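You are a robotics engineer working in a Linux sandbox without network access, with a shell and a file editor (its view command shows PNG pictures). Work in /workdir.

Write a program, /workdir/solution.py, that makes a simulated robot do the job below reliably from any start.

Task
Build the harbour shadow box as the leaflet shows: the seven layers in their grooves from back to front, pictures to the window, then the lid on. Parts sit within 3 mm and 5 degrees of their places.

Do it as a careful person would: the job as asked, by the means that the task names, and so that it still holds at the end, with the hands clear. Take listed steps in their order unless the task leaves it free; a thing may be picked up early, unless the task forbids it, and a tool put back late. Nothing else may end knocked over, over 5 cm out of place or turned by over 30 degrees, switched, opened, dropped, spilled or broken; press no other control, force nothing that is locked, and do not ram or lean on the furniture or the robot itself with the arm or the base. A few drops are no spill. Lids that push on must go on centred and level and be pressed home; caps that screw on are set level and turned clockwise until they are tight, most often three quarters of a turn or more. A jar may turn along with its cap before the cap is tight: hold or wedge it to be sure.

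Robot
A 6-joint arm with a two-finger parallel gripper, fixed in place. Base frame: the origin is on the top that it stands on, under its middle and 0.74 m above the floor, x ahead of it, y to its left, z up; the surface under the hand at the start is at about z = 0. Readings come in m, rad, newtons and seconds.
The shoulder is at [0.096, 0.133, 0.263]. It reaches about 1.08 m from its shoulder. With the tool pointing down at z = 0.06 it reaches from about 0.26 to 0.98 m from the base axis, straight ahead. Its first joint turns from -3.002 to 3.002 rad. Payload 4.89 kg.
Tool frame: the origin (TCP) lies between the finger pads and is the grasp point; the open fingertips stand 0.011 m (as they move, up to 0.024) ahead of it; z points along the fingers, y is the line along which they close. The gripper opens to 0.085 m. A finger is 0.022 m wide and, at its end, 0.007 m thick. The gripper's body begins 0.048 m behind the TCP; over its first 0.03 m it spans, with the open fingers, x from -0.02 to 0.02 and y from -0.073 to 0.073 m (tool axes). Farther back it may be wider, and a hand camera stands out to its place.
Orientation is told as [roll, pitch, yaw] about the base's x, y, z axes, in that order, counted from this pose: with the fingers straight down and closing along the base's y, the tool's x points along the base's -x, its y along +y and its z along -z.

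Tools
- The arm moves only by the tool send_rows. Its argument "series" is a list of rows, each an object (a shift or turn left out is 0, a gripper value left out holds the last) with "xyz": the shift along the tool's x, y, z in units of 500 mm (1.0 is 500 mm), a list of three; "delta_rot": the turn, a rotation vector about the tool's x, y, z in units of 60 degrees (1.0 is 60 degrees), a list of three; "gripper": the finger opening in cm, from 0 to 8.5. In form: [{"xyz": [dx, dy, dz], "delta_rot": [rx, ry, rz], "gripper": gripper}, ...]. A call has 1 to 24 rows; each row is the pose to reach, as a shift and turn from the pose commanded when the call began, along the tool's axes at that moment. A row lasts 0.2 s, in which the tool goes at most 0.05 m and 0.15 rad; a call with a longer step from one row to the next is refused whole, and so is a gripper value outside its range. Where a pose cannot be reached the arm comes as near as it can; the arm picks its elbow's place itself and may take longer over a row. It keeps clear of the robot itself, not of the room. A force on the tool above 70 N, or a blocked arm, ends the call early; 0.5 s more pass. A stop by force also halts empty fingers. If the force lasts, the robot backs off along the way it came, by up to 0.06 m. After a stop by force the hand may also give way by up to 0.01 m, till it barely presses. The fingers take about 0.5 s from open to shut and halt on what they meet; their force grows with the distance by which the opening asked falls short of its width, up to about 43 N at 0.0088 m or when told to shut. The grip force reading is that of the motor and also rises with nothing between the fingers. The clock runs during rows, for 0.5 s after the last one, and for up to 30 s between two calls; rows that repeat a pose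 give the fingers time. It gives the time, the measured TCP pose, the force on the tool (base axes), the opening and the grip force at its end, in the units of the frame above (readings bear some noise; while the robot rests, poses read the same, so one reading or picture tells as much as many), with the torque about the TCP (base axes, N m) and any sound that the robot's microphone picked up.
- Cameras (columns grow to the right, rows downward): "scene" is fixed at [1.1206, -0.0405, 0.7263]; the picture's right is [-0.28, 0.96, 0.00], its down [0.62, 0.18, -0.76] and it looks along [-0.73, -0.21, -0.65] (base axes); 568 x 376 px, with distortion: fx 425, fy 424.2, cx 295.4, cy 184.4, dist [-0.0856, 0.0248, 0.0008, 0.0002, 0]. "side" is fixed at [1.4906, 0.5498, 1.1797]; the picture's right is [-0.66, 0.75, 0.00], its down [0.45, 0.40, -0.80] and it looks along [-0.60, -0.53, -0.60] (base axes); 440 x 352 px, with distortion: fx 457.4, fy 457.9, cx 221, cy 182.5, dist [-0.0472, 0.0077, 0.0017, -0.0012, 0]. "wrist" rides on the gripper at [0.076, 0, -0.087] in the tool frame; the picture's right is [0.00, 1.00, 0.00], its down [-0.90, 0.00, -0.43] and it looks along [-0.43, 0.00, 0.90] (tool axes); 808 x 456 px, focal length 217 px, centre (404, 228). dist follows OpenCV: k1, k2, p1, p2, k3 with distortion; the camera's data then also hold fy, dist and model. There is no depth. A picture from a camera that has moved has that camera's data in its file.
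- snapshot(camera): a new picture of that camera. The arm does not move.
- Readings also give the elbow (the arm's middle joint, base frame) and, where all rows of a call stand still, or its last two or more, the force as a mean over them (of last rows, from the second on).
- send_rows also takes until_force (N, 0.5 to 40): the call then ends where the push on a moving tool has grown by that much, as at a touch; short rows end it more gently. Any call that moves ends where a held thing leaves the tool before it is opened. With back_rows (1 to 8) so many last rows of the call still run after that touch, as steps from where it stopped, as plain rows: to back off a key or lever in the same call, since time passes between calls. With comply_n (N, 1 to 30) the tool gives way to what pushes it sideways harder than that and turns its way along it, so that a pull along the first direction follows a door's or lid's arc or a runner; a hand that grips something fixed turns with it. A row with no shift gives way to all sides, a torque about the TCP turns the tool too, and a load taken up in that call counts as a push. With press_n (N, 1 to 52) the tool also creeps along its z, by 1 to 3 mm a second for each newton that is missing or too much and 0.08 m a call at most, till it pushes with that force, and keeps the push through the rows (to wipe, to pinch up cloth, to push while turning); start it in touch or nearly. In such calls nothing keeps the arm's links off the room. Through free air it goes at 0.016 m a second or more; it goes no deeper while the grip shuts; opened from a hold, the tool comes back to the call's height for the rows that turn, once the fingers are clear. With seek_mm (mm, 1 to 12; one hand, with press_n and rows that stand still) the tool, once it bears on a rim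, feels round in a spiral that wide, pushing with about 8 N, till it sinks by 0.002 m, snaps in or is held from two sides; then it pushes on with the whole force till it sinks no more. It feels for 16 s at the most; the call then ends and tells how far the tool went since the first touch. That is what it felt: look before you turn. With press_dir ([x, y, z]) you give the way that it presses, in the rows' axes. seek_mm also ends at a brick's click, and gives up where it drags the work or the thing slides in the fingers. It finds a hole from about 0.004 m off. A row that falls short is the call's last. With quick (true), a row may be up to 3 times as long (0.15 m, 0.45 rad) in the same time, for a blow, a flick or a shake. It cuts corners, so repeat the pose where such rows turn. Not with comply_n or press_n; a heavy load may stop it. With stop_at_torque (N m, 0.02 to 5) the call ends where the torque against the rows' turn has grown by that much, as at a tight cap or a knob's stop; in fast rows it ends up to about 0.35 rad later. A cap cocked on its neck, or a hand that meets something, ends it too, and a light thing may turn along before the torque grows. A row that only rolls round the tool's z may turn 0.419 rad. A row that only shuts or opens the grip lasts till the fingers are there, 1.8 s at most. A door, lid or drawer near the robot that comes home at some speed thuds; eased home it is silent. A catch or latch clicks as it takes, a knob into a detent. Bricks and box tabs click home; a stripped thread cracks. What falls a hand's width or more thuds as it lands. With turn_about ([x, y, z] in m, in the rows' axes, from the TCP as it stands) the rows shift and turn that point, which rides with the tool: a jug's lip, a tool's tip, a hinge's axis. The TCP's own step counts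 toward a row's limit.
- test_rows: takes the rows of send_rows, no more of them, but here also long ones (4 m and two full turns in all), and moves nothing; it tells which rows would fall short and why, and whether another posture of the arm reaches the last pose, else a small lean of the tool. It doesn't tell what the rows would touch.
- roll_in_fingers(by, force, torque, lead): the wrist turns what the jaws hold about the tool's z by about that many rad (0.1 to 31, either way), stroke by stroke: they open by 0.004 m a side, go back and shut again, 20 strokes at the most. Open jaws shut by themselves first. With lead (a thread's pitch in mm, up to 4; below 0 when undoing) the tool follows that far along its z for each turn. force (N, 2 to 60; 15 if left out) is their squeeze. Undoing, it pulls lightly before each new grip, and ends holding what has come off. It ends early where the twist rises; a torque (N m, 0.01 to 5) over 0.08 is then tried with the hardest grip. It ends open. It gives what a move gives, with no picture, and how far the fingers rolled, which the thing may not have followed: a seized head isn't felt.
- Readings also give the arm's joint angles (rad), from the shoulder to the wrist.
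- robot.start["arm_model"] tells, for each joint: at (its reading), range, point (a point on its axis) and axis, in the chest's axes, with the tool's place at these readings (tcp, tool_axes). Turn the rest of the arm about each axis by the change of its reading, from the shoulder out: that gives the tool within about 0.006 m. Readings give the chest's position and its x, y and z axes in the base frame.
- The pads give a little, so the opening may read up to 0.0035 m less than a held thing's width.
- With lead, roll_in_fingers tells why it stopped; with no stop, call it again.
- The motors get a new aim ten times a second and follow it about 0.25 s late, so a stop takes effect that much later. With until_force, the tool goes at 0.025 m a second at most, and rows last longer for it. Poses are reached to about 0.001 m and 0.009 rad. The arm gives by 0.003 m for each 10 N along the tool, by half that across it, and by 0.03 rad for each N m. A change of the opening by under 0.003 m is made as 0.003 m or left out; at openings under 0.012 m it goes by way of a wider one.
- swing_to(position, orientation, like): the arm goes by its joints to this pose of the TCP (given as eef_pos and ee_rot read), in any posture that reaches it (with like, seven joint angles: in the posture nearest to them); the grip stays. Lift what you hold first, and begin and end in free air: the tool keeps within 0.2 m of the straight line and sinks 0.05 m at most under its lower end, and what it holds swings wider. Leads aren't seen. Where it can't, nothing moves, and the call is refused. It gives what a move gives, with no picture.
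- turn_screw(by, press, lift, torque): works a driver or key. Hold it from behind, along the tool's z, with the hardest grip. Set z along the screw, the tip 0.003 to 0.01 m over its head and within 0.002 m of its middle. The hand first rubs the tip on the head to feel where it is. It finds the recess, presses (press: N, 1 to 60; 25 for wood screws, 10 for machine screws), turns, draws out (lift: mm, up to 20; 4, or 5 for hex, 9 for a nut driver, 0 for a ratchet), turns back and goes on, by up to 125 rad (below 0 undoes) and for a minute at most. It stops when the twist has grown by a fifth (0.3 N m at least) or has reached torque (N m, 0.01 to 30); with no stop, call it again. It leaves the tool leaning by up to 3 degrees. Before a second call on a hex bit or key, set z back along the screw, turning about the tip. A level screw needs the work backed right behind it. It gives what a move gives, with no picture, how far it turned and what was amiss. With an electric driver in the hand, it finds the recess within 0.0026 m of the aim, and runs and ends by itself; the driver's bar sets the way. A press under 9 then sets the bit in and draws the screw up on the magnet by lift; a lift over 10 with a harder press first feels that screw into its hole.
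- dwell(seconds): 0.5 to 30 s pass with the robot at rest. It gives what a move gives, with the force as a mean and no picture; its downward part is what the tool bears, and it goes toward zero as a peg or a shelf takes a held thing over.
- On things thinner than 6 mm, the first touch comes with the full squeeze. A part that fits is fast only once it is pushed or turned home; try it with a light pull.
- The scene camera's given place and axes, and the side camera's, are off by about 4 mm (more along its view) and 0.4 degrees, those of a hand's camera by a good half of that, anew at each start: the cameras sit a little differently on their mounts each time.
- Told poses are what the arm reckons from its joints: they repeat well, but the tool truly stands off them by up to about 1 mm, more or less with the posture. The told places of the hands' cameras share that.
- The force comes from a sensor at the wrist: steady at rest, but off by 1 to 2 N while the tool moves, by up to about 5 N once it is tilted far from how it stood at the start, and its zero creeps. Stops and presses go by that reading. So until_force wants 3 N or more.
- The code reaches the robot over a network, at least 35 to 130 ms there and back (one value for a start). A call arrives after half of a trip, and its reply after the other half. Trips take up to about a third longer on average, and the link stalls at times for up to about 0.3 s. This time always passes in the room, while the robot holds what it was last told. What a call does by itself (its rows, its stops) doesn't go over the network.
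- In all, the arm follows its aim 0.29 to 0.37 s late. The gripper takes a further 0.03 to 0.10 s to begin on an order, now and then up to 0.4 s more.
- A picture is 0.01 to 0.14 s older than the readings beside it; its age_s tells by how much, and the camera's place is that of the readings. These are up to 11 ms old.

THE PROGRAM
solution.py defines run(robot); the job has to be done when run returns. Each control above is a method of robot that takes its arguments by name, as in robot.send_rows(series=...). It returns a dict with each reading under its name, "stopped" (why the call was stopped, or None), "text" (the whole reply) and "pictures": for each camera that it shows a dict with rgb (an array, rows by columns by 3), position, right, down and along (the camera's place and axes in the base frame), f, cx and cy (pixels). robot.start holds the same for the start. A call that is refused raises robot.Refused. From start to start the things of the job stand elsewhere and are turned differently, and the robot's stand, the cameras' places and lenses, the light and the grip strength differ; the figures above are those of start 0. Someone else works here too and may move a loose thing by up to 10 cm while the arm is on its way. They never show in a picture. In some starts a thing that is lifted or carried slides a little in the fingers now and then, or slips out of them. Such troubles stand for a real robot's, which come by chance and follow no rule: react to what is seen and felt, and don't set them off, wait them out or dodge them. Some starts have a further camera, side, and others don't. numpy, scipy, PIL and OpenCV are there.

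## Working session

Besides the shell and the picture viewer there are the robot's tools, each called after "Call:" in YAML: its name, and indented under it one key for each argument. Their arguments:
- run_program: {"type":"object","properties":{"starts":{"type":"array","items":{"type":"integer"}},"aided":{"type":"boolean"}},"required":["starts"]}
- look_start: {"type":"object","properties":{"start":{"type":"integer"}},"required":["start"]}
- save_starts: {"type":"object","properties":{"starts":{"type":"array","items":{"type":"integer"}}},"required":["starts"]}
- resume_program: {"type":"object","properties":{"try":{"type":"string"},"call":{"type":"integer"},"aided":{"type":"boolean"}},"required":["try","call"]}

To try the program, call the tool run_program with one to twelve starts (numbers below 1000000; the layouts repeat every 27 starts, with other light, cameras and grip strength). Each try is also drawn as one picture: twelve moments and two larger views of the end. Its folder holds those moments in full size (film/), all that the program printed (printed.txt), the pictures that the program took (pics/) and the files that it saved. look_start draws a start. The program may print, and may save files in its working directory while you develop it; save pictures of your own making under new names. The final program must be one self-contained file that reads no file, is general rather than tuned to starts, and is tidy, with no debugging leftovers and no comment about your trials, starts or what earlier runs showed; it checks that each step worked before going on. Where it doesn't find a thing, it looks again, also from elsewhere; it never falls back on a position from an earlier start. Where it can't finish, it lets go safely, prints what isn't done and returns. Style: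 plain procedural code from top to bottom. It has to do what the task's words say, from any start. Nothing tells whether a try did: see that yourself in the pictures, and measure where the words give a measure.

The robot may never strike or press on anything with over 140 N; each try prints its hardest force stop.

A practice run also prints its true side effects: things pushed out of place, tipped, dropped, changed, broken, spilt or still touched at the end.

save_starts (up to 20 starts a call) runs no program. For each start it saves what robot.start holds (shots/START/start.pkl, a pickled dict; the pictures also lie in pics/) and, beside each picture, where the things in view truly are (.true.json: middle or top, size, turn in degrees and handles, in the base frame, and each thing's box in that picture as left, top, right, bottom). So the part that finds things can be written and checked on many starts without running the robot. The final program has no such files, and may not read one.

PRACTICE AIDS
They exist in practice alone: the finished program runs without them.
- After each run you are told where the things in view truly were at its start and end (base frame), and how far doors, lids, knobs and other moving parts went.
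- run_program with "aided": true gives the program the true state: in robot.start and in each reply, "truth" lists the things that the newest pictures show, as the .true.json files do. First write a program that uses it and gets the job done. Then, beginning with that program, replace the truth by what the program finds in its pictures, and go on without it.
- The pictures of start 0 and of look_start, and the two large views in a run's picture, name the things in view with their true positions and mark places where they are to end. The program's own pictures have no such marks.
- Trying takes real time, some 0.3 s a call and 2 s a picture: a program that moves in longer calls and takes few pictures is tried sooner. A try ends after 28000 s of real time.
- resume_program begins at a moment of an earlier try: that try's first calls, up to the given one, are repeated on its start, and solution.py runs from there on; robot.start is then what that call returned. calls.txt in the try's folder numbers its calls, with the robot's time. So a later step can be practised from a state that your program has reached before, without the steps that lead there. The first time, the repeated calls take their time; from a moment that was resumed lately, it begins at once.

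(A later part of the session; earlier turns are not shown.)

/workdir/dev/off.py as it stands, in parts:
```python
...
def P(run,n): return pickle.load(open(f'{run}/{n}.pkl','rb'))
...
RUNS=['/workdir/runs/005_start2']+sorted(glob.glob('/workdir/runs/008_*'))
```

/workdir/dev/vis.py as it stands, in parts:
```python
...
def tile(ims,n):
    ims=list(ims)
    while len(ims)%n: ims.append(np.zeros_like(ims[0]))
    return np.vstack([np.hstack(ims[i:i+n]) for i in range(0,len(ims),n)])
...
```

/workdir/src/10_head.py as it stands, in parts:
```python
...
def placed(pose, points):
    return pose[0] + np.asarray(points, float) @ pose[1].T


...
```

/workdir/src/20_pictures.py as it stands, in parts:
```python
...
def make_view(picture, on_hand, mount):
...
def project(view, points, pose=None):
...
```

```bash
cd /workdir && cat src/20_pictures.py
```

```text
# ---------------------------------------------------------------- pictures

def make_view(picture, on_hand, mount):
    rgb = picture["rgb"].astype(np.float32)
    free = np.ones(rgb.shape[:2], np.float32)
    if on_hand:
        cv2.fillPoly(free, [HAND_IN_PICTURE.astype(np.int32)], 0)
    free[:2] = free[-2:] = free[:, :2] = free[:, -2:] = 0
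    told = np.array(picture["position"], float), np.stack([picture[k] for k in ("right", "down", "along")], axis=1)
    soft = cv2.GaussianBlur(rgb, (0, 0), 0.7)
    across = cv2.Sobel(soft, cv2.CV_32F, 1, 0, scale=1 / 8)
    down = cv2.Sobel(soft, cv2.CV_32F, 0, 1, scale=1 / 8)
    slopes = np.dstack([(across * across).sum(2), (across * down).sum(2), (down * down).sum(2)])
    return SimpleNamespace(rgb=rgb, soft=soft, slopes=slopes, free=free, told=told,
                           pose=nudged(told, mount) if on_hand else told,
                           focal=np.array([picture["f"], picture.get("fy", picture["f"])]),
                           centre=np.array([picture["cx"], picture["cy"]]) - 0.5, dist=picture.get("dist"))


def project(view, points, pose=None):
    eye, axes = pose or view.pose
    local = (points - eye) @ axes
    flat = local[..., :2] / np.maximum(local[..., 2:], 1e-4)
    if view.dist is not None:
        k1, k2, p1, p2, k3 = view.dist
        x, y = np.moveaxis(np.clip(flat, -1.2, 1.2), -1, 0)
        r2 = x * x + y * y
        gain = 1 + r2 * (k1 + r2 * (k2 + r2 * k3))
        flat = np.stack([x * gain + 2 * p1 * x * y + p2 * (r2 + 2 * x * x),
                         y * gain + 2 * p2 * x * y + p1 * (r2 + 2 * y * y)], axis=-1)
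    return view.centre + view.focal * flat


def read(image, pixels):
    """The image's values at any array of pixel places; zero outside it."""
    flat = np.clip(pixels.reshape(-1, 2), -9, 9999).astype(np.float32)
    padded = np.pad(flat, ((0, -len(flat) % 512), (0, 0))).reshape(-1, 512, 2)
    values = cv2.remap(image, padded, None, cv2.INTER_LINEAR)
    return values.reshape((-1,) + image.shape[2:])[:len(flat)].reshape(pixels.shape[:-1] + image.shape[2:])


def in_sight(view, points, boxes=()):
    seen = read(view.free, project(view, points)) > 0.99
    for box in boxes:
        seen &= ~hidden(view.pose[0], points, box)
    return seen


def slope_along(slopes, direction):
    x, y = direction[..., 0], direction[..., 1]
    return np.sqrt(np.maximum(slopes[..., 0] * x * x + 2 * slopes[..., 1] * x * y + slopes[..., 2] * y * y, 0))


def edge_strength(slopes, along):
    """From 0 to 1: how clearly an edge runs in this direction of the picture."""
    contrast = slope_along(slopes, along[..., ::-1] * [1, -1]) - 1.5 * slope_along(slopes, along)
    contrast = np.maximum(contrast - 1, 0)
    return contrast / (contrast + 8)


def plane_grid(middle, half_size, height, cell):
    steps = np.arange(-half_size, half_size, cell)
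    x, y = np.meshgrid(middle[0] + steps, middle[1] + steps)
    return np.stack([x, y, np.full_like(x, height)], axis=-1)


def is_green(colours):
    red, green, blue = np.moveaxis(colours, -1, 0)
    return (green > 1.1 * red + 4) & (blue > red) & (green > 0.93 * blue) & (green < 1.35 * blue)


def is_blue(colours):
    red, green, blue = np.moveaxis(colours, -1, 0)
    return (blue > 1.3 * red + 5) & (blue > 1.3 * green + 5)


def sweep_plane(views, middle, half_size, height, lines, count, boxes=()):
    """Level poses at this height at which the views agree best on edges along the given lines."""
    cell = 0.002
    grid = plane_grid(middle, half_size, height, cell)
    maps = []
    for view in views:
        pixels = project(view, grid)
        slopes = read(cv2.GaussianBlur(view.slopes, (0, 0), 0.8), pixels)
        steep = unit(view.pose[0] - grid)[..., 2] > 0.5
        seen = in_sight(view, grid, boxes) & steep
        maps.append((seen, slopes[seen], np.gradient(pixels, axis=1)[seen], np.gradient(pixels, axis=0)[seen]))
    votes = sum(seen.astype(np.float32) for seen, *_ in maps)
    angles = np.radians(np.arange(0, 180, 1.5))
    strengths = np.zeros((len(angles),) + votes.shape, np.float32)
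    for strength, angle in zip(strengths, angles):
        for seen, slopes, per_x, per_y in maps:
            strength[seen] += np.sqrt(edge_strength(slopes, unit(per_x * np.cos(angle) + per_y * np.sin(angle))))
        strength[:] = (strength / (votes + 0.3)) ** 2 * (votes > 1)
    crosswise = np.abs(lines[:, 0, 1] - lines[:, 1, 1]) > 1e-6
    reach = int(np.linalg.norm(lines, axis=-1).max() / cell) + 2
    scores = np.zeros_like(strengths)
    for k, angle in enumerate(angles):
        for group, source in ((lines[~crosswise], k), (lines[crosswise], (k + len(angles) // 2) % len(angles))):
            if len(group):
                spots = np.rint(spread(group, 120, 0).reshape(-1, 3) @ turn(UP * angle).T / cell).astype(int) + reach
                kernel = np.zeros((2 * reach + 1, 2 * reach + 1), np.float32)
                np.add.at(kernel, (spots[:, 1], spots[:, 0]), 1 / (120 * len(lines)))
                scores[k] += cv2.filter2D(strengths[source], -1, kernel, borderType=cv2.BORDER_CONSTANT)
    best, best_angle = scores.max(axis=0), angles[scores.argmax(axis=0)]
    found = []
    for _ in range(count):
        at = np.unravel_index(best.argmax(), best.shape)
        pose = grid[at], turn(UP * best_angle[at])
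        found.append(pose)
        near = np.abs((grid - pose[0]) @ pose[1])
        best[(near[..., 0] < 0.04) & (near[..., 1] < 0.008)] = 0
    return found


def find_edge_points(view, lines, twins, reach, boxes):
    """For points along each line, the pixel nearby at which the picture has that edge.

    A twin is a second edge that runs beside its line, like the two borders of a layer's cut face.
    """
    points = spread(lines, 24)
    pixels, beside = project(view, points), project(view, spread(twins, 24))
    along = np.broadcast_to(unit(pixels[:, -1:] - pixels[:, :1]), pixels.shape)
    normal = along[..., ::-1] * [1, -1]
    offsets = np.arange(-reach, reach + 0.01, 0.25)
    probes = offsets[:, None] * normal[:, :, None]
    seen = in_sight(view, points, boxes)
    strength = sum(weight * edge_strength(read(view.slopes, at[:, :, None] + probes), along[:, :, None])
                   for weight, at in ((0.6, pixels), (0.4, beside))) * seen[..., None]
    shared = cv2.blur(strength.transpose(1, 0, 2).reshape(24, -1), (1, 7)).reshape(24, len(lines), -1)
    strength = np.sqrt(strength * shared.transpose(1, 0, 2)) * (1 - 0.25 * (offsets / reach) ** 2)
    peak = np.clip(strength.argmax(-1), 1, len(offsets) - 2)
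    before, top, after = (np.take_along_axis(strength, peak[..., None] + k, -1)[..., 0] for k in (-1, 0, 1))
    good = (top > 0.12) & (top >= before) & (top >= after)
    shift = offsets[peak] + 0.125 * (after - before) / np.maximum(2 * top - before - after, 1e-6)
    return np.nonzero(good)[0], (pixels + shift[..., None] * normal)[good], seen.sum()


def line_misses(view, lines, index, pixels, pose=None):
    ends = project(view, lines, pose)[index]
    return ((pixels - ends[:, 0]) * unit(ends[:, 1] - ends[:, 0])[:, ::-1] * [1, -1]).sum(-1)


def fit_pose(views, pose, model, slack, reaches, boxes=()):
    """Fits a thing's edges to the views. Gives its pose and the share of its edges that was seen there.

    model(pose, eye) gives the lines and their twins in the thing's own axes; slack is how far
    each of the six coordinates is expected to be off.
    """
    slack = np.asarray(slack, float)
    change = np.zeros(6)
    for reach in reaches:
        now = nudged(pose, change * slack)
        shapes = [model(now, view.pose[0]) for view in views]
        found = [find_edge_points(view, placed(now, lines), placed(now, twins), reach, boxes)
                 for view, (lines, twins) in zip(views, shapes)]

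        def misses(change):
            trial = nudged(pose, change * slack)
            return np.concatenate([line_misses(view, placed(trial, lines), index, pixels)
                                   for view, (lines, _), (index, pixels, _) in zip(views, shapes, found)] + [change])

        fit = least_squares(misses, change, loss="cauchy", f_scale=max(0.4, reach / 5), max_nfev=15)
        change = fit.x
    return nudged(pose, change * slack), (np.abs(fit.fun[:-6]) < 0.8).sum() / max(sum(f[2] for f in found), 30)


def rim_model(pose, eye):
    return RIM_LINES, RIM_LINES


def lid_model(pose, eye):
    return LID_LINES, LID_LINES


def layer_model(pose, eye):
    """A layer's outline as seen from the eye, and the inner border of those cut faces that show."""
    local = (eye - pose[0]) @ pose[1]
    near = np.array([0, np.copysign(LAYER_THICKNESS / 2, local[1]), 0])
    shows = ((local - LAYER_LINES[:, 0]) * LAYER_OUTWARD).sum(-1) > 0
    return LAYER_LINES + np.where(shows, -1, 1)[:, None, None] * near, LAYER_LINES + near


def standing_model(pose, eye):
    """As layer_model, without the foot that a stand hides."""
    foot = [-1, -1, 0.025 - LAYER_HEIGHT / 2]
    return tuple(np.maximum(lines[1:], foot) for lines in layer_model(pose, eye))


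def best_shift(view, lines, axes):
    """The small shift within a plane that lays the lines best over the view's edges."""
    shifts = plane_grid((0, 0), 0.012, 0.0, 0.0007).reshape(-1, 3) @ axes.T
    pixels = project(view, spread(lines, 16) + shifts[:, None, None])
    along = unit(pixels[:, :, -1:] - pixels[:, :, :1])
    strength = edge_strength(read(view.slopes, pixels), along) * read(view.free, pixels)
    return shifts[strength.sum(axis=(1, 2)).argmax()]


def calibrate(views, case):
    """Fits the hand camera's error on its mount together with the case's pose."""
    slack = np.array([0.003] * 3 + [0.005] * 3 + [0.01, 0.01, 0.01, 1e-6, 1e-6, 0.05])
    change = np.zeros(12)
    for reach in (3, 2.5, 1.5, 1.5):
        found = []
        for view in views:
            lines = placed(nudged(case, (change * slack)[6:]), RIM_LINES)
            if reach > 2:
                lines = lines + best_shift(view, lines, case[1])
            found.append(find_edge_points(view, lines, lines, reach, ()))

        def misses(change):
            mount, shift = np.split(change * slack, 2)
            lines = placed(nudged(case, shift), RIM_LINES)
            return np.concatenate([line_misses(view, lines, index, pixels, nudged(view.told, mount))
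                                   for view, (index, pixels, _) in zip(views, found)] + [change])

        fit = least_squares(misses, change, loss="soft_l1", f_scale=reach / 4, max_nfev=40)
        change = fit.x
        for view in views:
            view.pose = nudged(view.told, (change * slack)[:6])
    share = (np.abs(fit.fun[:-12]) < 0.8).sum() / max(sum(f[2] for f in found), 30)
    return (change * slack)[:6], nudged(case, (change * slack)[6:]), share


def colours_at(views, points, boxes=()):
    return np.concatenate([read(view.rgb, project(view, points))[in_sight(view, points, boxes)] for view in views])


def stripe_end(view, inner, outer, normal):
    """Where a layer's top edge, seen edge on, ends on the way from inner to outer."""
    share = np.linspace(0, 1, 240)[:, None]
    points = inner + share * (outer - inner)
    pixels = project(view, points)
    width = project(view, points + normal * LAYER_THICKNESS) - pixels
    aside = width / 2 + 2.2 * unit(width)
    best = None
    for slip in np.arange(-2.5, 2.6, 0.5):
        middle = pixels + slip * unit(width)
        own, left, right = (read(view.rgb, middle + k * aside) for k in (0, -1, 1))
        stands_out = np.minimum(np.linalg.norm(own - left, axis=1), np.linalg.norm(own - right, axis=1))
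        if best is None or stands_out[:80].mean() > best[0]:
            best = stands_out[:80].mean(), own, left, right
    contrast, own, left, right = best
    if contrast < 8:
        return None
    unlike_ground = np.min([np.linalg.norm(own - c, axis=1) for c in (left, right, (left + right) / 2)], axis=0)
    end = 80
    for _ in range(3):
        paint = np.median(own[max(end - 70, 0):end - 8], axis=0)
        unlike_paint = np.linalg.norm(own - paint, axis=1)
        lean = (unlike_ground - unlike_paint) / (unlike_ground + unlike_paint + 10)
        end = max(int(np.cumsum(lean).argmax()), 20)
    return points[end] if 20 < end < 230 else None


def measure_held(view, layer):
    """Corrects a held layer's pose by the two ends of its top edge; None where they don't show."""
    eye = (view.pose[0] - layer[0]) @ layer[1]
    near = np.copysign(LAYER_WIDTH / 2, eye[0])
    rays = []
    for x, inside, outside in ((near, 0.020, 0.010), (-near, 0.052, 0.012)):
        inner, outer = placed(layer, [[x - np.copysign(d, x), 0, LAYER_HEIGHT / 2] for d in (inside, -outside)])
        end = stripe_end(view, inner, outer, layer[1][:, 1])
        if end is None:
            return None
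        rays.append((end - view.pose[0]) @ layer[1])
    across = np.array([[ray[2], -ray[0]] for ray in rays])
    corners = np.array([[near, LAYER_HEIGHT / 2], [-near, LAYER_HEIGHT / 2]]) - eye[[0, 2]]
    along, up = np.linalg.solve(across, -(across * corners).sum(1))
    return np.array([along, 0, up])
```

```bash
cd /workdir && cat dev/lib.py dev/e3.py dev/quiet.py dev/off.py dev/vis.py
```

```text
import numpy as np, cv2, pickle, time
from scipy.spatial.transform import Rotation as Rot
DOWN = np.diag([-1.0, 1.0, -1.0])
def rpy(r=0,p=0,y=0):
    return Rot.from_euler('xyz',[r,p,y]).as_matrix() @ DOWN
class A: pass
def init(robot):
    A.robot=robot; A.last=robot.start
    A.p=np.array(robot.start['eef_pos'],float); A.R=rpy(*robot.start['ee_rot']); A.n=0
def meas():
    return np.array(A.last['eef_pos'],float), rpy(*A.last['ee_rot'])
def brief(tag=''):
    r=A.last
    print(tag,'t',r['time_s'],'p',r['eef_pos'],'r',r['ee_rot'],'F',r['ft_force'],'T',r['torque'],'w',r['gripper_width'],'g',r['grip_force'],'stop',r['stopped'])
def go(p=None,R=None,grip=None,step=0.04,turn=0.13,hold=0,**kw):
    p=A.p if p is None else np.array(p,float); R=A.R if R is None else R
    p0,R0=A.p.copy(),A.R.copy()
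    rv=Rot.from_matrix(R0.T@R).as_rotvec()
    n=max(1,int(np.ceil(max(np.linalg.norm(p-p0)/step,np.linalg.norm(rv)/turn))))
    poses=[(p0+(p-p0)*k/n,R0@Rot.from_rotvec(rv*k/n).as_matrix()) for k in range(1,n+1)]+[(p,R)]*hold
    for i in range(0,len(poses),24):
        rows=[]
        for q,Q in poses[i:i+24]:
            row={'xyz':list(A.R.T@(q-A.p)/0.5),'delta_rot':list(Rot.from_matrix(A.R.T@Q).as_rotvec()/(np.pi/3))}
            if grip is not None: row['gripper']=grip*100
            rows.append(row)
        A.last=A.robot.send_rows(series=rows,**kw)
        if A.last['stopped']:
            A.p,A.R=meas(); brief('STOP'); return A.last
        A.p,A.R=q,Q
    return A.last
def snap(name,cam='wrist'):
    r=A.robot.snapshot(camera=cam)
    pic=r['pictures'][cam]
    d=dict(pic); d['eef_pos']=A.last['eef_pos']; d['ee_rot']=A.last['ee_rot']; d['truth']=r.get('truth'); d['w']=A.last['gripper_width']
    pickle.dump(d,open(f'{name}.pkl','wb'))
    return pic
def settle(p,R,n=3,tag=''):
    p=np.array(p,float)
    for i in range(n):
        m,M=meas(); e=p-m; er=Rot.from_matrix(R@M.T).as_rotvec()
        print('   settle',tag,np.round(e*1000,1),np.round(er*1000,1))
        if np.abs(e).max()<0.00025 and np.abs(er).max()<0.0015: return
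        go(A.p+e,Rot.from_rotvec(er).as_matrix()@A.R)
    m,M=meas(); print('   settled',np.round((p-m)*1000,1),np.round(Rot.from_matrix(R@M.T).as_rotvec()*1000,1))
def tr(name,r=None):
    for t in (r or A.last).get('truth') or []:
        if name in t['name']: return t
NAMES=['sun','cloud','cliff','boat','whale','surf','kelp']
def show(n,tag):
    t=tr(n,A.snap); m,M=meas()
    if t: print(f'  {tag} {n} rel',np.round((np.array(t['centre'])-m)*1000,1),t['yaw'],t['tilt'],t['foot_top_z'],'w',A.last['gripper_width'],'rot',A.last['ee_rot'])
    else: print(' ',tag,n,'not seen')
def snap(name,cam='wrist'):
    r=A.robot.snapshot(camera=cam); A.snap=r
    pic=r['pictures'][cam]
    d=dict(pic); d['eef_pos']=A.last['eef_pos']; d['ee_rot']=A.last['ee_rot']; d['truth']=r.get('truth'); d['w']=A.last['gripper_width']
    pickle.dump(d,open(f'{name}.pkl','wb'))
    for t in r['truth']: A.T[t['name']]=t
    return pic
def run(robot):
    init(robot)
    A.T=T={t['name']:t for t in robot.start['truth']}
    R=rpy()
    go([A.p[0],A.p[1],0.36],R,grip=0.025)
    M=np.array(T['sun layer']['centre'])+[0.225,0.131,0]
    k=0
    for a,b in [(-.15,-.08),(-.15,.12),(.05,.12),(.25,.12),(.25,-.08),(.05,-.08)]:
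        go([M[0]+a,M[1]+b,0.33],R); snap(f'survey{k}'); k+=1
    c=np.array(T['shadow box case']['centre']); c[2]=0.147
    k=0
    for yaw,pitch,back,z in [(0,0,0.04,0.26),(-np.pi/2,0,0.06,0.24),(np.pi/2,0,0.06,0.24),(0,0.45,0.06,0.23)]:
        go([c[0]+back*np.cos(yaw),c[1]+back*np.sin(yaw),z],rpy(0,pitch,yaw)); snap(f'cal{k}'); k+=1
    for i,n in enumerate(NAMES):
        q=np.array(T[n+' layer']['centre'])
        go([A.p[0],A.p[1],0.24],R,grip=0.025); go([q[0]+0.02,q[1]+0.03,0.22]); snap(f'{n}_front')
        q=np.array(T[n+' layer']['centre'])
        go([q[0]+0.02,q[1],0.17]); snap(f'{n}_over')
        q=np.array(T[n+' layer']['centre'])
        go([q[0],q[1],0.17])
        go([q[0],q[1],0.123+0.024-0.018],step=0.015); brief(n+' at')
        go(grip=0.0,hold=2); snap(f'{n}_shut'); show(n,'shut')
        go(A.p+[0,0,0.03],step=0.01)
        go(A.p+[0,0,0.13],step=0.03); snap(f'{n}_up'); show(n,'up')
        c=np.array(T['shadow box case']['centre']); c[2]=0.147
        y=-0.039+0.013*i; z0=0.147+0.114-0.018+0.024
        y0=np.clip(y,-0.022,0.022)
        go([c[0],c[1]+y0,A.p[2]],step=0.03); go([c[0],c[1]+y0,z0+0.006],rpy(0,0,0.26)); snap(f'{n}_hover'); show(n,'hover')
        go([c[0],c[1]+y0,z0-0.004],until_force=3); brief('dip')
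        go([c[0],c[1]+y,z0-0.004],R,turn=0.05,step=0.003); brief('square')
        go([c[0],c[1]+y,z0-0.02],until_force=3); brief('mouth')
        go([c[0],c[1]+y,0.139+0.024+0.002+(0.008 if i in(0,6) else 0)],until_force=6); brief('down'); snap(f'{n}_in'); show(n,'in')
        go(grip=0.014,hold=2)
        go([c[0]+0.03,c[1]+y,0.22],step=0.02); snap(f'{n}_out'); print(tr(n,A.snap))
    lid(robot)
def lid(robot):
    T=A.T; c=np.array(T['shadow box case']['centre'])
    q=np.array(T['shadow box lid']['centre'])
    go([A.p[0],A.p[1],0.24]); go([q[0]+0.09,q[1],0.22],rpy(0,0.44,0),grip=0.045); snap('lid0')
    q=np.array(T['shadow box lid']['centre'])
    for lean in (0.44,0.55,0.65):
        R=rpy(0,lean,0); p=np.array([q[0],q[1],0.026+0.011*np.sin(lean)])-0.0235*R[:,2]
        rows=[{'xyz':list(A.R.T@(p+[0,0,h]-A.p)/0.5),'delta_rot':list(Rot.from_matrix(A.R.T@R).as_rotvec()/(np.pi/3))} for h in (0.15,0.1,0.05,0,-0.01)]
        r=robot.test_rows(series=rows); print(lean,r['text'],r.get('would fall short'))
        if 'fall short' not in r['text']: break
    go(p+[0,0,0.14],R); snap('lid1'); go(p,step=0.02); brief('lid at'); snap('lid2')
    go(grip=0.0,hold=2); brief('lid shut'); snap('lid3')
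    go(p+[0,0,0.03],step=0.01)
    if q[0]<0.24: go(A.p+[0.02,-0.14,0],step=0.02); brief('slid')
    go(A.p+[0,0,0.14],step=0.02); brief('lid up'); snap('lid4'); show('lid','up'); snap('lid4s','scene')
    e=p+[c[0]-q[0],c[1]-q[1],0]
    go(e+[0,0,0.17],step=0.02); snap('lid5'); show('lid','hover'); snap('lid5s','scene')
    go(e+[0,0,0.142]); brief('pre')
    go(e+[0,0,0.125],until_force=6); brief('lid down'); snap('lid6'); show('lid','down')
    go(grip=0.045,hold=2); go(A.p+[0,0,0.08]); snap('lid7'); print(tr('lid',A.snap))
import builtins
def print(*a):
    with open('log.txt','a') as f: builtins.print(*a,file=f)
import sys,glob,pickle,time,numpy as np,cv2
sys.path.insert(0,'/workdir/dev')
from vis import tile
src=''.join(open(f).read() for f in sorted(glob.glob('/workdir/src/*.py')))
exec(compile(src,'src','exec'),globals())
np.set_printoptions(precision=2,suppress=True,linewidth=160)
def P(run,n): return pickle.load(open(f'{run}/{n}.pkl','rb'))
def V(run,n,mount=np.zeros(6)): return make_view(P(run,n),True,mount)
def TR(run,ns):
    T={}
    for n in ns:
        for t in P(run,n)['truth']: T[t['name'].replace(' layer','').replace('shadow box ','')]=t
    return T
RUNS=['/workdir/runs/005_start2']+sorted(glob.glob('/workdir/runs/008_*'))
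import numpy as np, cv2, pickle, json, glob
def proj(pic,P):
    P=np.asarray(P,float); d=P-np.asarray(pic['position'])
    z=d@np.asarray(pic['along']); x=d@np.asarray(pic['right'])/z; y=d@np.asarray(pic['down'])/z
    if 'dist' in pic:
        k1,k2,p1,p2,k3=pic['dist']; r2=x*x+y*y; g=1+k1*r2+k2*r2*r2+k3*r2**3
        x,y=x*g+2*p1*x*y+p2*(r2+2*x*x), y*g+p1*(r2+2*y*y)+2*p2*x*y
    return np.stack([pic['cx']+pic['f']*x,pic['cy']+pic.get('fy',pic['f'])*y],-1)
def rect(pic,o,u,v,nu,nv,interp=cv2.INTER_CUBIC):
    U,V=np.meshgrid(np.arange(nu),np.arange(nv))
    P=np.asarray(o)+U[...,None]*np.asarray(u)+V[...,None]*np.asarray(v)
    m=proj(pic,P).astype(np.float32)
    return cv2.remap(np.ascontiguousarray(pic['rgb'][:,:,::-1]),m[...,0],m[...,1],interp)
def start(s): return pickle.load(open(f'/workdir/shots/{s}/start.pkl','rb'))
def truth(s):
    T={}
    for f in glob.glob(f'/workdir/shots/{s}/pics/*.true.json'):
        for t in json.load(open(f))['things']: T[t['name']]=t
    return T
def L(run,n): return pickle.load(open(glob.glob(f'/workdir/runs/{run}_*/{n}.pkl')[0],'rb'))
def tile(ims,n):
    ims=list(ims)
    while len(ims)%n: ims.append(np.zeros_like(ims[0]))
    return np.vstack([np.hstack(ims[i:i+n]) for i in range(0,len(ims),n)])
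def ray(pic,u,v):
    d=np.asarray(pic['along'])+(u+.5-pic['cx'])/pic['f']*np.asarray(pic['right'])+(v+.5-pic['cy'])/pic['f']*np.asarray(pic['down'])
    return np.asarray(pic['position']),d/np.linalg.norm(d)
def tri(rays):
    A=sum(np.eye(3)-np.outer(d,d) for o,d in rays); b=sum((np.eye(3)-np.outer(d,d))@o for o,d in rays)
    return np.linalg.solve(A,b)
```

```bash
cd /workdir && cat dev/t1.py dev/t2.py dev/t3.py dev/t4.py dev/odd.py; ls runs/008_start1; ls start0/pics; nproc; free -g
```

```text
from off import *
out={}
for run in RUNS:
    t0=time.time()
    sv=[V(run,f'survey{k}') for k in range(6)]; T=TR(run,[f'survey{k}' for k in range(6)])
    mid=np.array(T['sun']['centre'])+[.225,.131,0]
    c=sweep_plane(sv,mid,0.36,0.147,RIM_LINES,3); t1=time.time()
    fits=[fit_pose(sv,p,rim_model,[.01,.01,.01,1e-5,1e-5,.05],(4,2.5,1.5)) for p in c]
    case=max(fits,key=lambda f:f[1])[0]
    cv=[V(run,f'cal{k}') for k in range(4)]
    m,case,sh=calibrate(cv+sv,case); t2=time.time()
    print(run[-10:],np.array([f[1] for f in fits]),'mount',m*1000,'case',(case[0]-T['case']['centre']-[0,0,.069])*1000,turn_between(np.eye(3),case[1])*1000,round(sh,2),round(t1-t0,1),round(t2-t1,1))
    out[run]=(m,case)
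pickle.dump(out,open('/workdir/dev/cal.pkl','wb'))
from off import *
cal=pickle.load(open('/workdir/dev/cal.pkl','rb'))
for run in RUNS[:9:2]:
    m,case=cal[run]; t0=time.time()
    sv=[V(run,f'survey{k}',m) for k in range(6)]; T=TR(run,[f'survey{k}' for k in range(6)])
    mid=np.array(T['sun']['centre'])+[.225,.131,0]
    boxes=(BASE_PLATE,case_box(case))
    wood=np.median(colours_at(sv,placed(case,spread(rectangle(.165,.103),20))),axis=0)
    top=case[0][2]-CASE_HEIGHT+LAYER_HEIGHT
    c=sweep_plane(sv,mid,0.40,top,rectangle(LAYER_WIDTH,0)[:1],24,boxes); t1=time.time()
    print(run,wood)
    for i,p in enumerate(c):
        p=(p[0]-UP*LAYER_HEIGHT/2,p[1])
        q,sh=fit_pose(sv,p,standing_model,[.01,.004,.0005,.03,.002,.03],(6,3,1.5),boxes)
        n=min(PAINTS,key=lambda n:np.linalg.norm(T[n]['centre']-q[0])); e=(q[0]-T[n]['centre'])*1000
        if sh<0.55: continue
        cols=[]
        for side in (1,-1):
            pts=placed(q,[[x,side*.001,.057-z] for x in np.linspace(-.06,.06,25) for z in (.005,.007)])
            vs=[v for v in sv if side*unit(v.pose[0]-pts[25])@q[1][:,1]>0.22]
            cc=colours_at(vs,pts,boxes) if vs else np.zeros((0,3))
            cols.append((np.median(cc,axis=0)/wood if len(cc) else np.zeros(3),len(cc)))
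        if q[1][1,1]<0: cols=cols[::-1]
        print('  ',i,round(sh,2),n,e.round(1),cols[0][0],cols[0][1],cols[1][0],cols[1][1])
    print(round(t1-t0,1),round(time.time()-t1,1))
from off import *
cal=pickle.load(open('/workdir/dev/cal.pkl','rb'))
for run in RUNS:
    m,case=cal[run]
    for stage in ('hover','in'):
        out=[]
        for n in PAINTS:
            p=P(run,f'{n}_{stage}'); v=make_view(p,True,m)
            if not 0.001<p['w']<0.0027: out.append('     -     '); continue
            R=Rotation.from_euler('xyz',p['ee_rot']).as_matrix(); pos=np.array(p['eef_pos'])-R[:,2]*0.063
            d=measure_held(v,(pos,R)); t=TR(run,[f'{n}_{stage}'])[n]
            out.append('   None    ' if d is None else '%5.1f %5.1f'%tuple(((pos+R@d-t['centre'])*1000)[[0,2]]))
        print(run[-8:],stage[:2],' |'.join(out))
from off import *
cal=pickle.load(open('/workdir/dev/cal.pkl','rb'))
ims=[]
for run in (RUNS[0],RUNS[4]):
    m,case=cal[run]
    for n in PAINTS:
        p=P(run,f'{n}_hover'); v=make_view(p,True,m)
        R=Rotation.from_euler('xyz',p['ee_rot']).as_matrix(); pos=np.array(p['eef_pos'])-R[:,2]*0.063
        px=project(v,placed((pos,R),[[x,0,.057] for x in (-.086,-.076,-.056,.024,.076,.088)]))
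        im=np.vstack([p['rgb'][90:180,386:422],p['rgb'][280:400,386:422]])[:,:,::-1]
        im=cv2.resize(im,None,fx=3,fy=3,interpolation=cv2.INTER_CUBIC)
        for u,w in px:
            y=int((w-90+.5)*3 if w<200 else (w-280+90+.5)*3); cv2.line(im,(0,y),(20,y),(0,0,255))
        ims.append(im)
print(px)
cv2.imwrite('/workdir/v/a.png',tile(ims,14))
import sys,re,glob
for d in sorted(glob.glob(f'runs/{sys.argv[1]}_*')):
    print('==',d); n=0
    for l in open(d+'/log.txt'):
        m=re.search(r'(\w+) (\w+) rel \[(.*?)\]',l)
        bad=l.startswith('STOP') or 'not seen' in l
        if m:
            v=[float(x) for x in m[3].split()]
            ref=(-9.5,0,-25) if m[2]=='lid' else (0,0,-63)
            bad=max(abs(a-b) for a,b in zip(v,ref))>1.8
        if bad:
            n+=1
            if n<9: print('  ',l.strip()[:175])
boat_front.pkl
boat_hover.pkl
boat_in.pkl
boat_out.pkl
boat_over.pkl
boat_shut.pkl
boat_up.pkl
cal0.pkl
cal1.pkl
cal2.pkl
cal3.pkl
calls.txt
cliff_front.pkl
cliff_hover.pkl
cliff_in.pkl
cliff_out.pkl
cliff_over.pkl
cliff_shut.pkl
cliff_up.pkl
cloud_front.pkl
cloud_hover.pkl
cloud_in.pkl
cloud_out.pkl
cloud_over.pkl
cloud_shut.pkl
cloud_up.pkl
film
film.png
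kelp_front.pkl
kelp_hover.pkl
kelp_in.pkl
kelp_out.pkl
kelp_over.pkl
kelp_shut.pkl
kelp_up.pkl
lid0.pkl
lid1.pkl
lid2.pkl
lid3.pkl
lid4.pkl
lid4s.pkl
lid5.pkl
lid5s.pkl
lid6.pkl
lid7.pkl
log.txt
pics
printed.txt
solution.py
sun_front.pkl
sun_hover.pkl
sun_in.pkl
sun_out.pkl
sun_over.pkl
sun_shut.pkl
sun_up.pkl
surf_front.pkl
surf_hover.pkl
surf_in.pkl
surf_out.pkl
surf_over.pkl
surf_shut.pkl
surf_up.pkl
survey0.pkl
survey1.pkl
survey2.pkl
survey3.pkl
survey4.pkl
survey5.pkl
whale_front.pkl
whale_hover.pkl
whale_in.pkl
whale_out.pkl
whale_over.pkl
whale_shut.pkl
whale_up.pkl
000_scene.json
000_scene.png
000_side.json
000_side.png
000_wrist.json
000_wrist.png
2
               total        used        free      shared  buff/cache   available
Mem:               3           0           3           0           0           3
Swap:              0           0           0
```

View /workdir/start0/pics/000_scene.png

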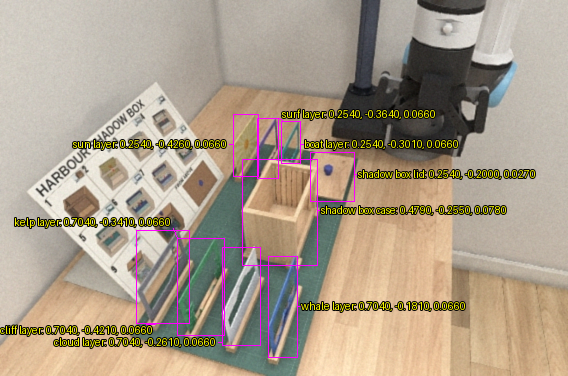

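```bash
cd /workdir/dev && cat > t5.py <<'E'
from off import *
run=RUNS[4]
ims=[P(run,n)['rgb'][:,:,::-1] for n in ('cliff_front','cliff_over','cliff_shut','cliff_hover','cliff_in','cliff_out')]
cv2.imwrite('/workdir/v/a.png',tile(ims,2))
E
python3 t5.py
```

```text
(no output)
```

View /workdir/v/a.png

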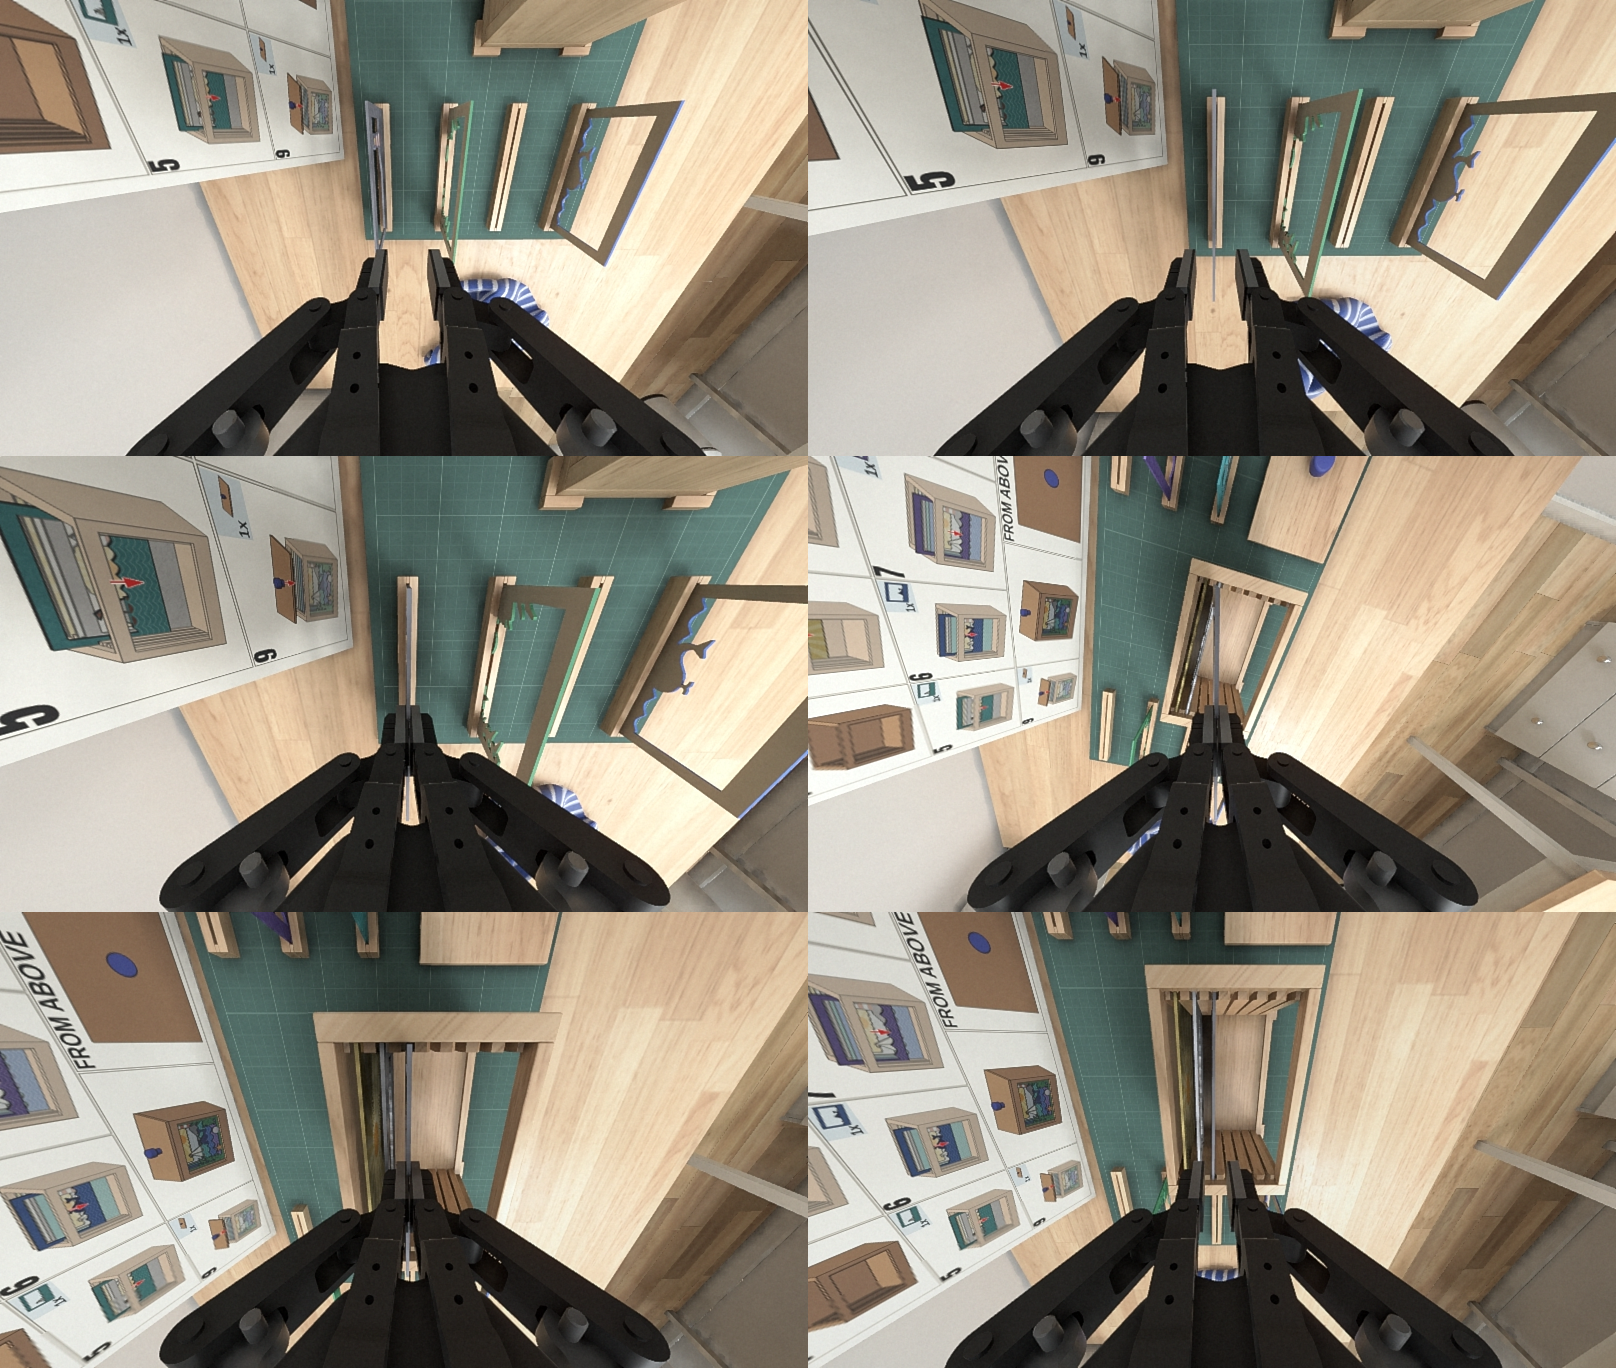

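```bash
cd /workdir/dev && cat > t4.py <<'E'
from off import *
cal=pickle.load(open('/workdir/dev/cal.pkl','rb'))
ims=[]
for run in RUNS[:8]:
    m,case=cal[run]
    for n in PAINTS:
        p=P(run,f'{n}_hover'); v=make_view(p,True,m)
        R=Rotation.from_euler('xyz',p['ee_rot']).as_matrix(); pos=np.array(p['eef_pos'])-R[:,2]*0.063
        px=project(v,placed((pos,R),[[x,0,.057] for x in (-.076,.05,.076)]))
        u=int(px[2,0]); u0=int(px[0,0]); r0=int(px[0,1])
        im=np.vstack([p['rgb'][r0-14:r0+14,u0-11:u0+11],p['rgb'][315:385,u-11:u+11]])[:,:,::-1]
        im=cv2.resize(im,None,fx=4,fy=4,interpolation=cv2.INTER_CUBIC)
        for uu,w in px:
            y=int((w-r0+14+.5)*4 if w<200 else (w-315+28+.5)*4); cv2.line(im,(0,y),(12,y),(0,0,255))
        ims.append(im)
cv2.imwrite('/workdir/v/a.png',tile(ims,21))
E
python3 t4.py
```

```text
(no output)
```

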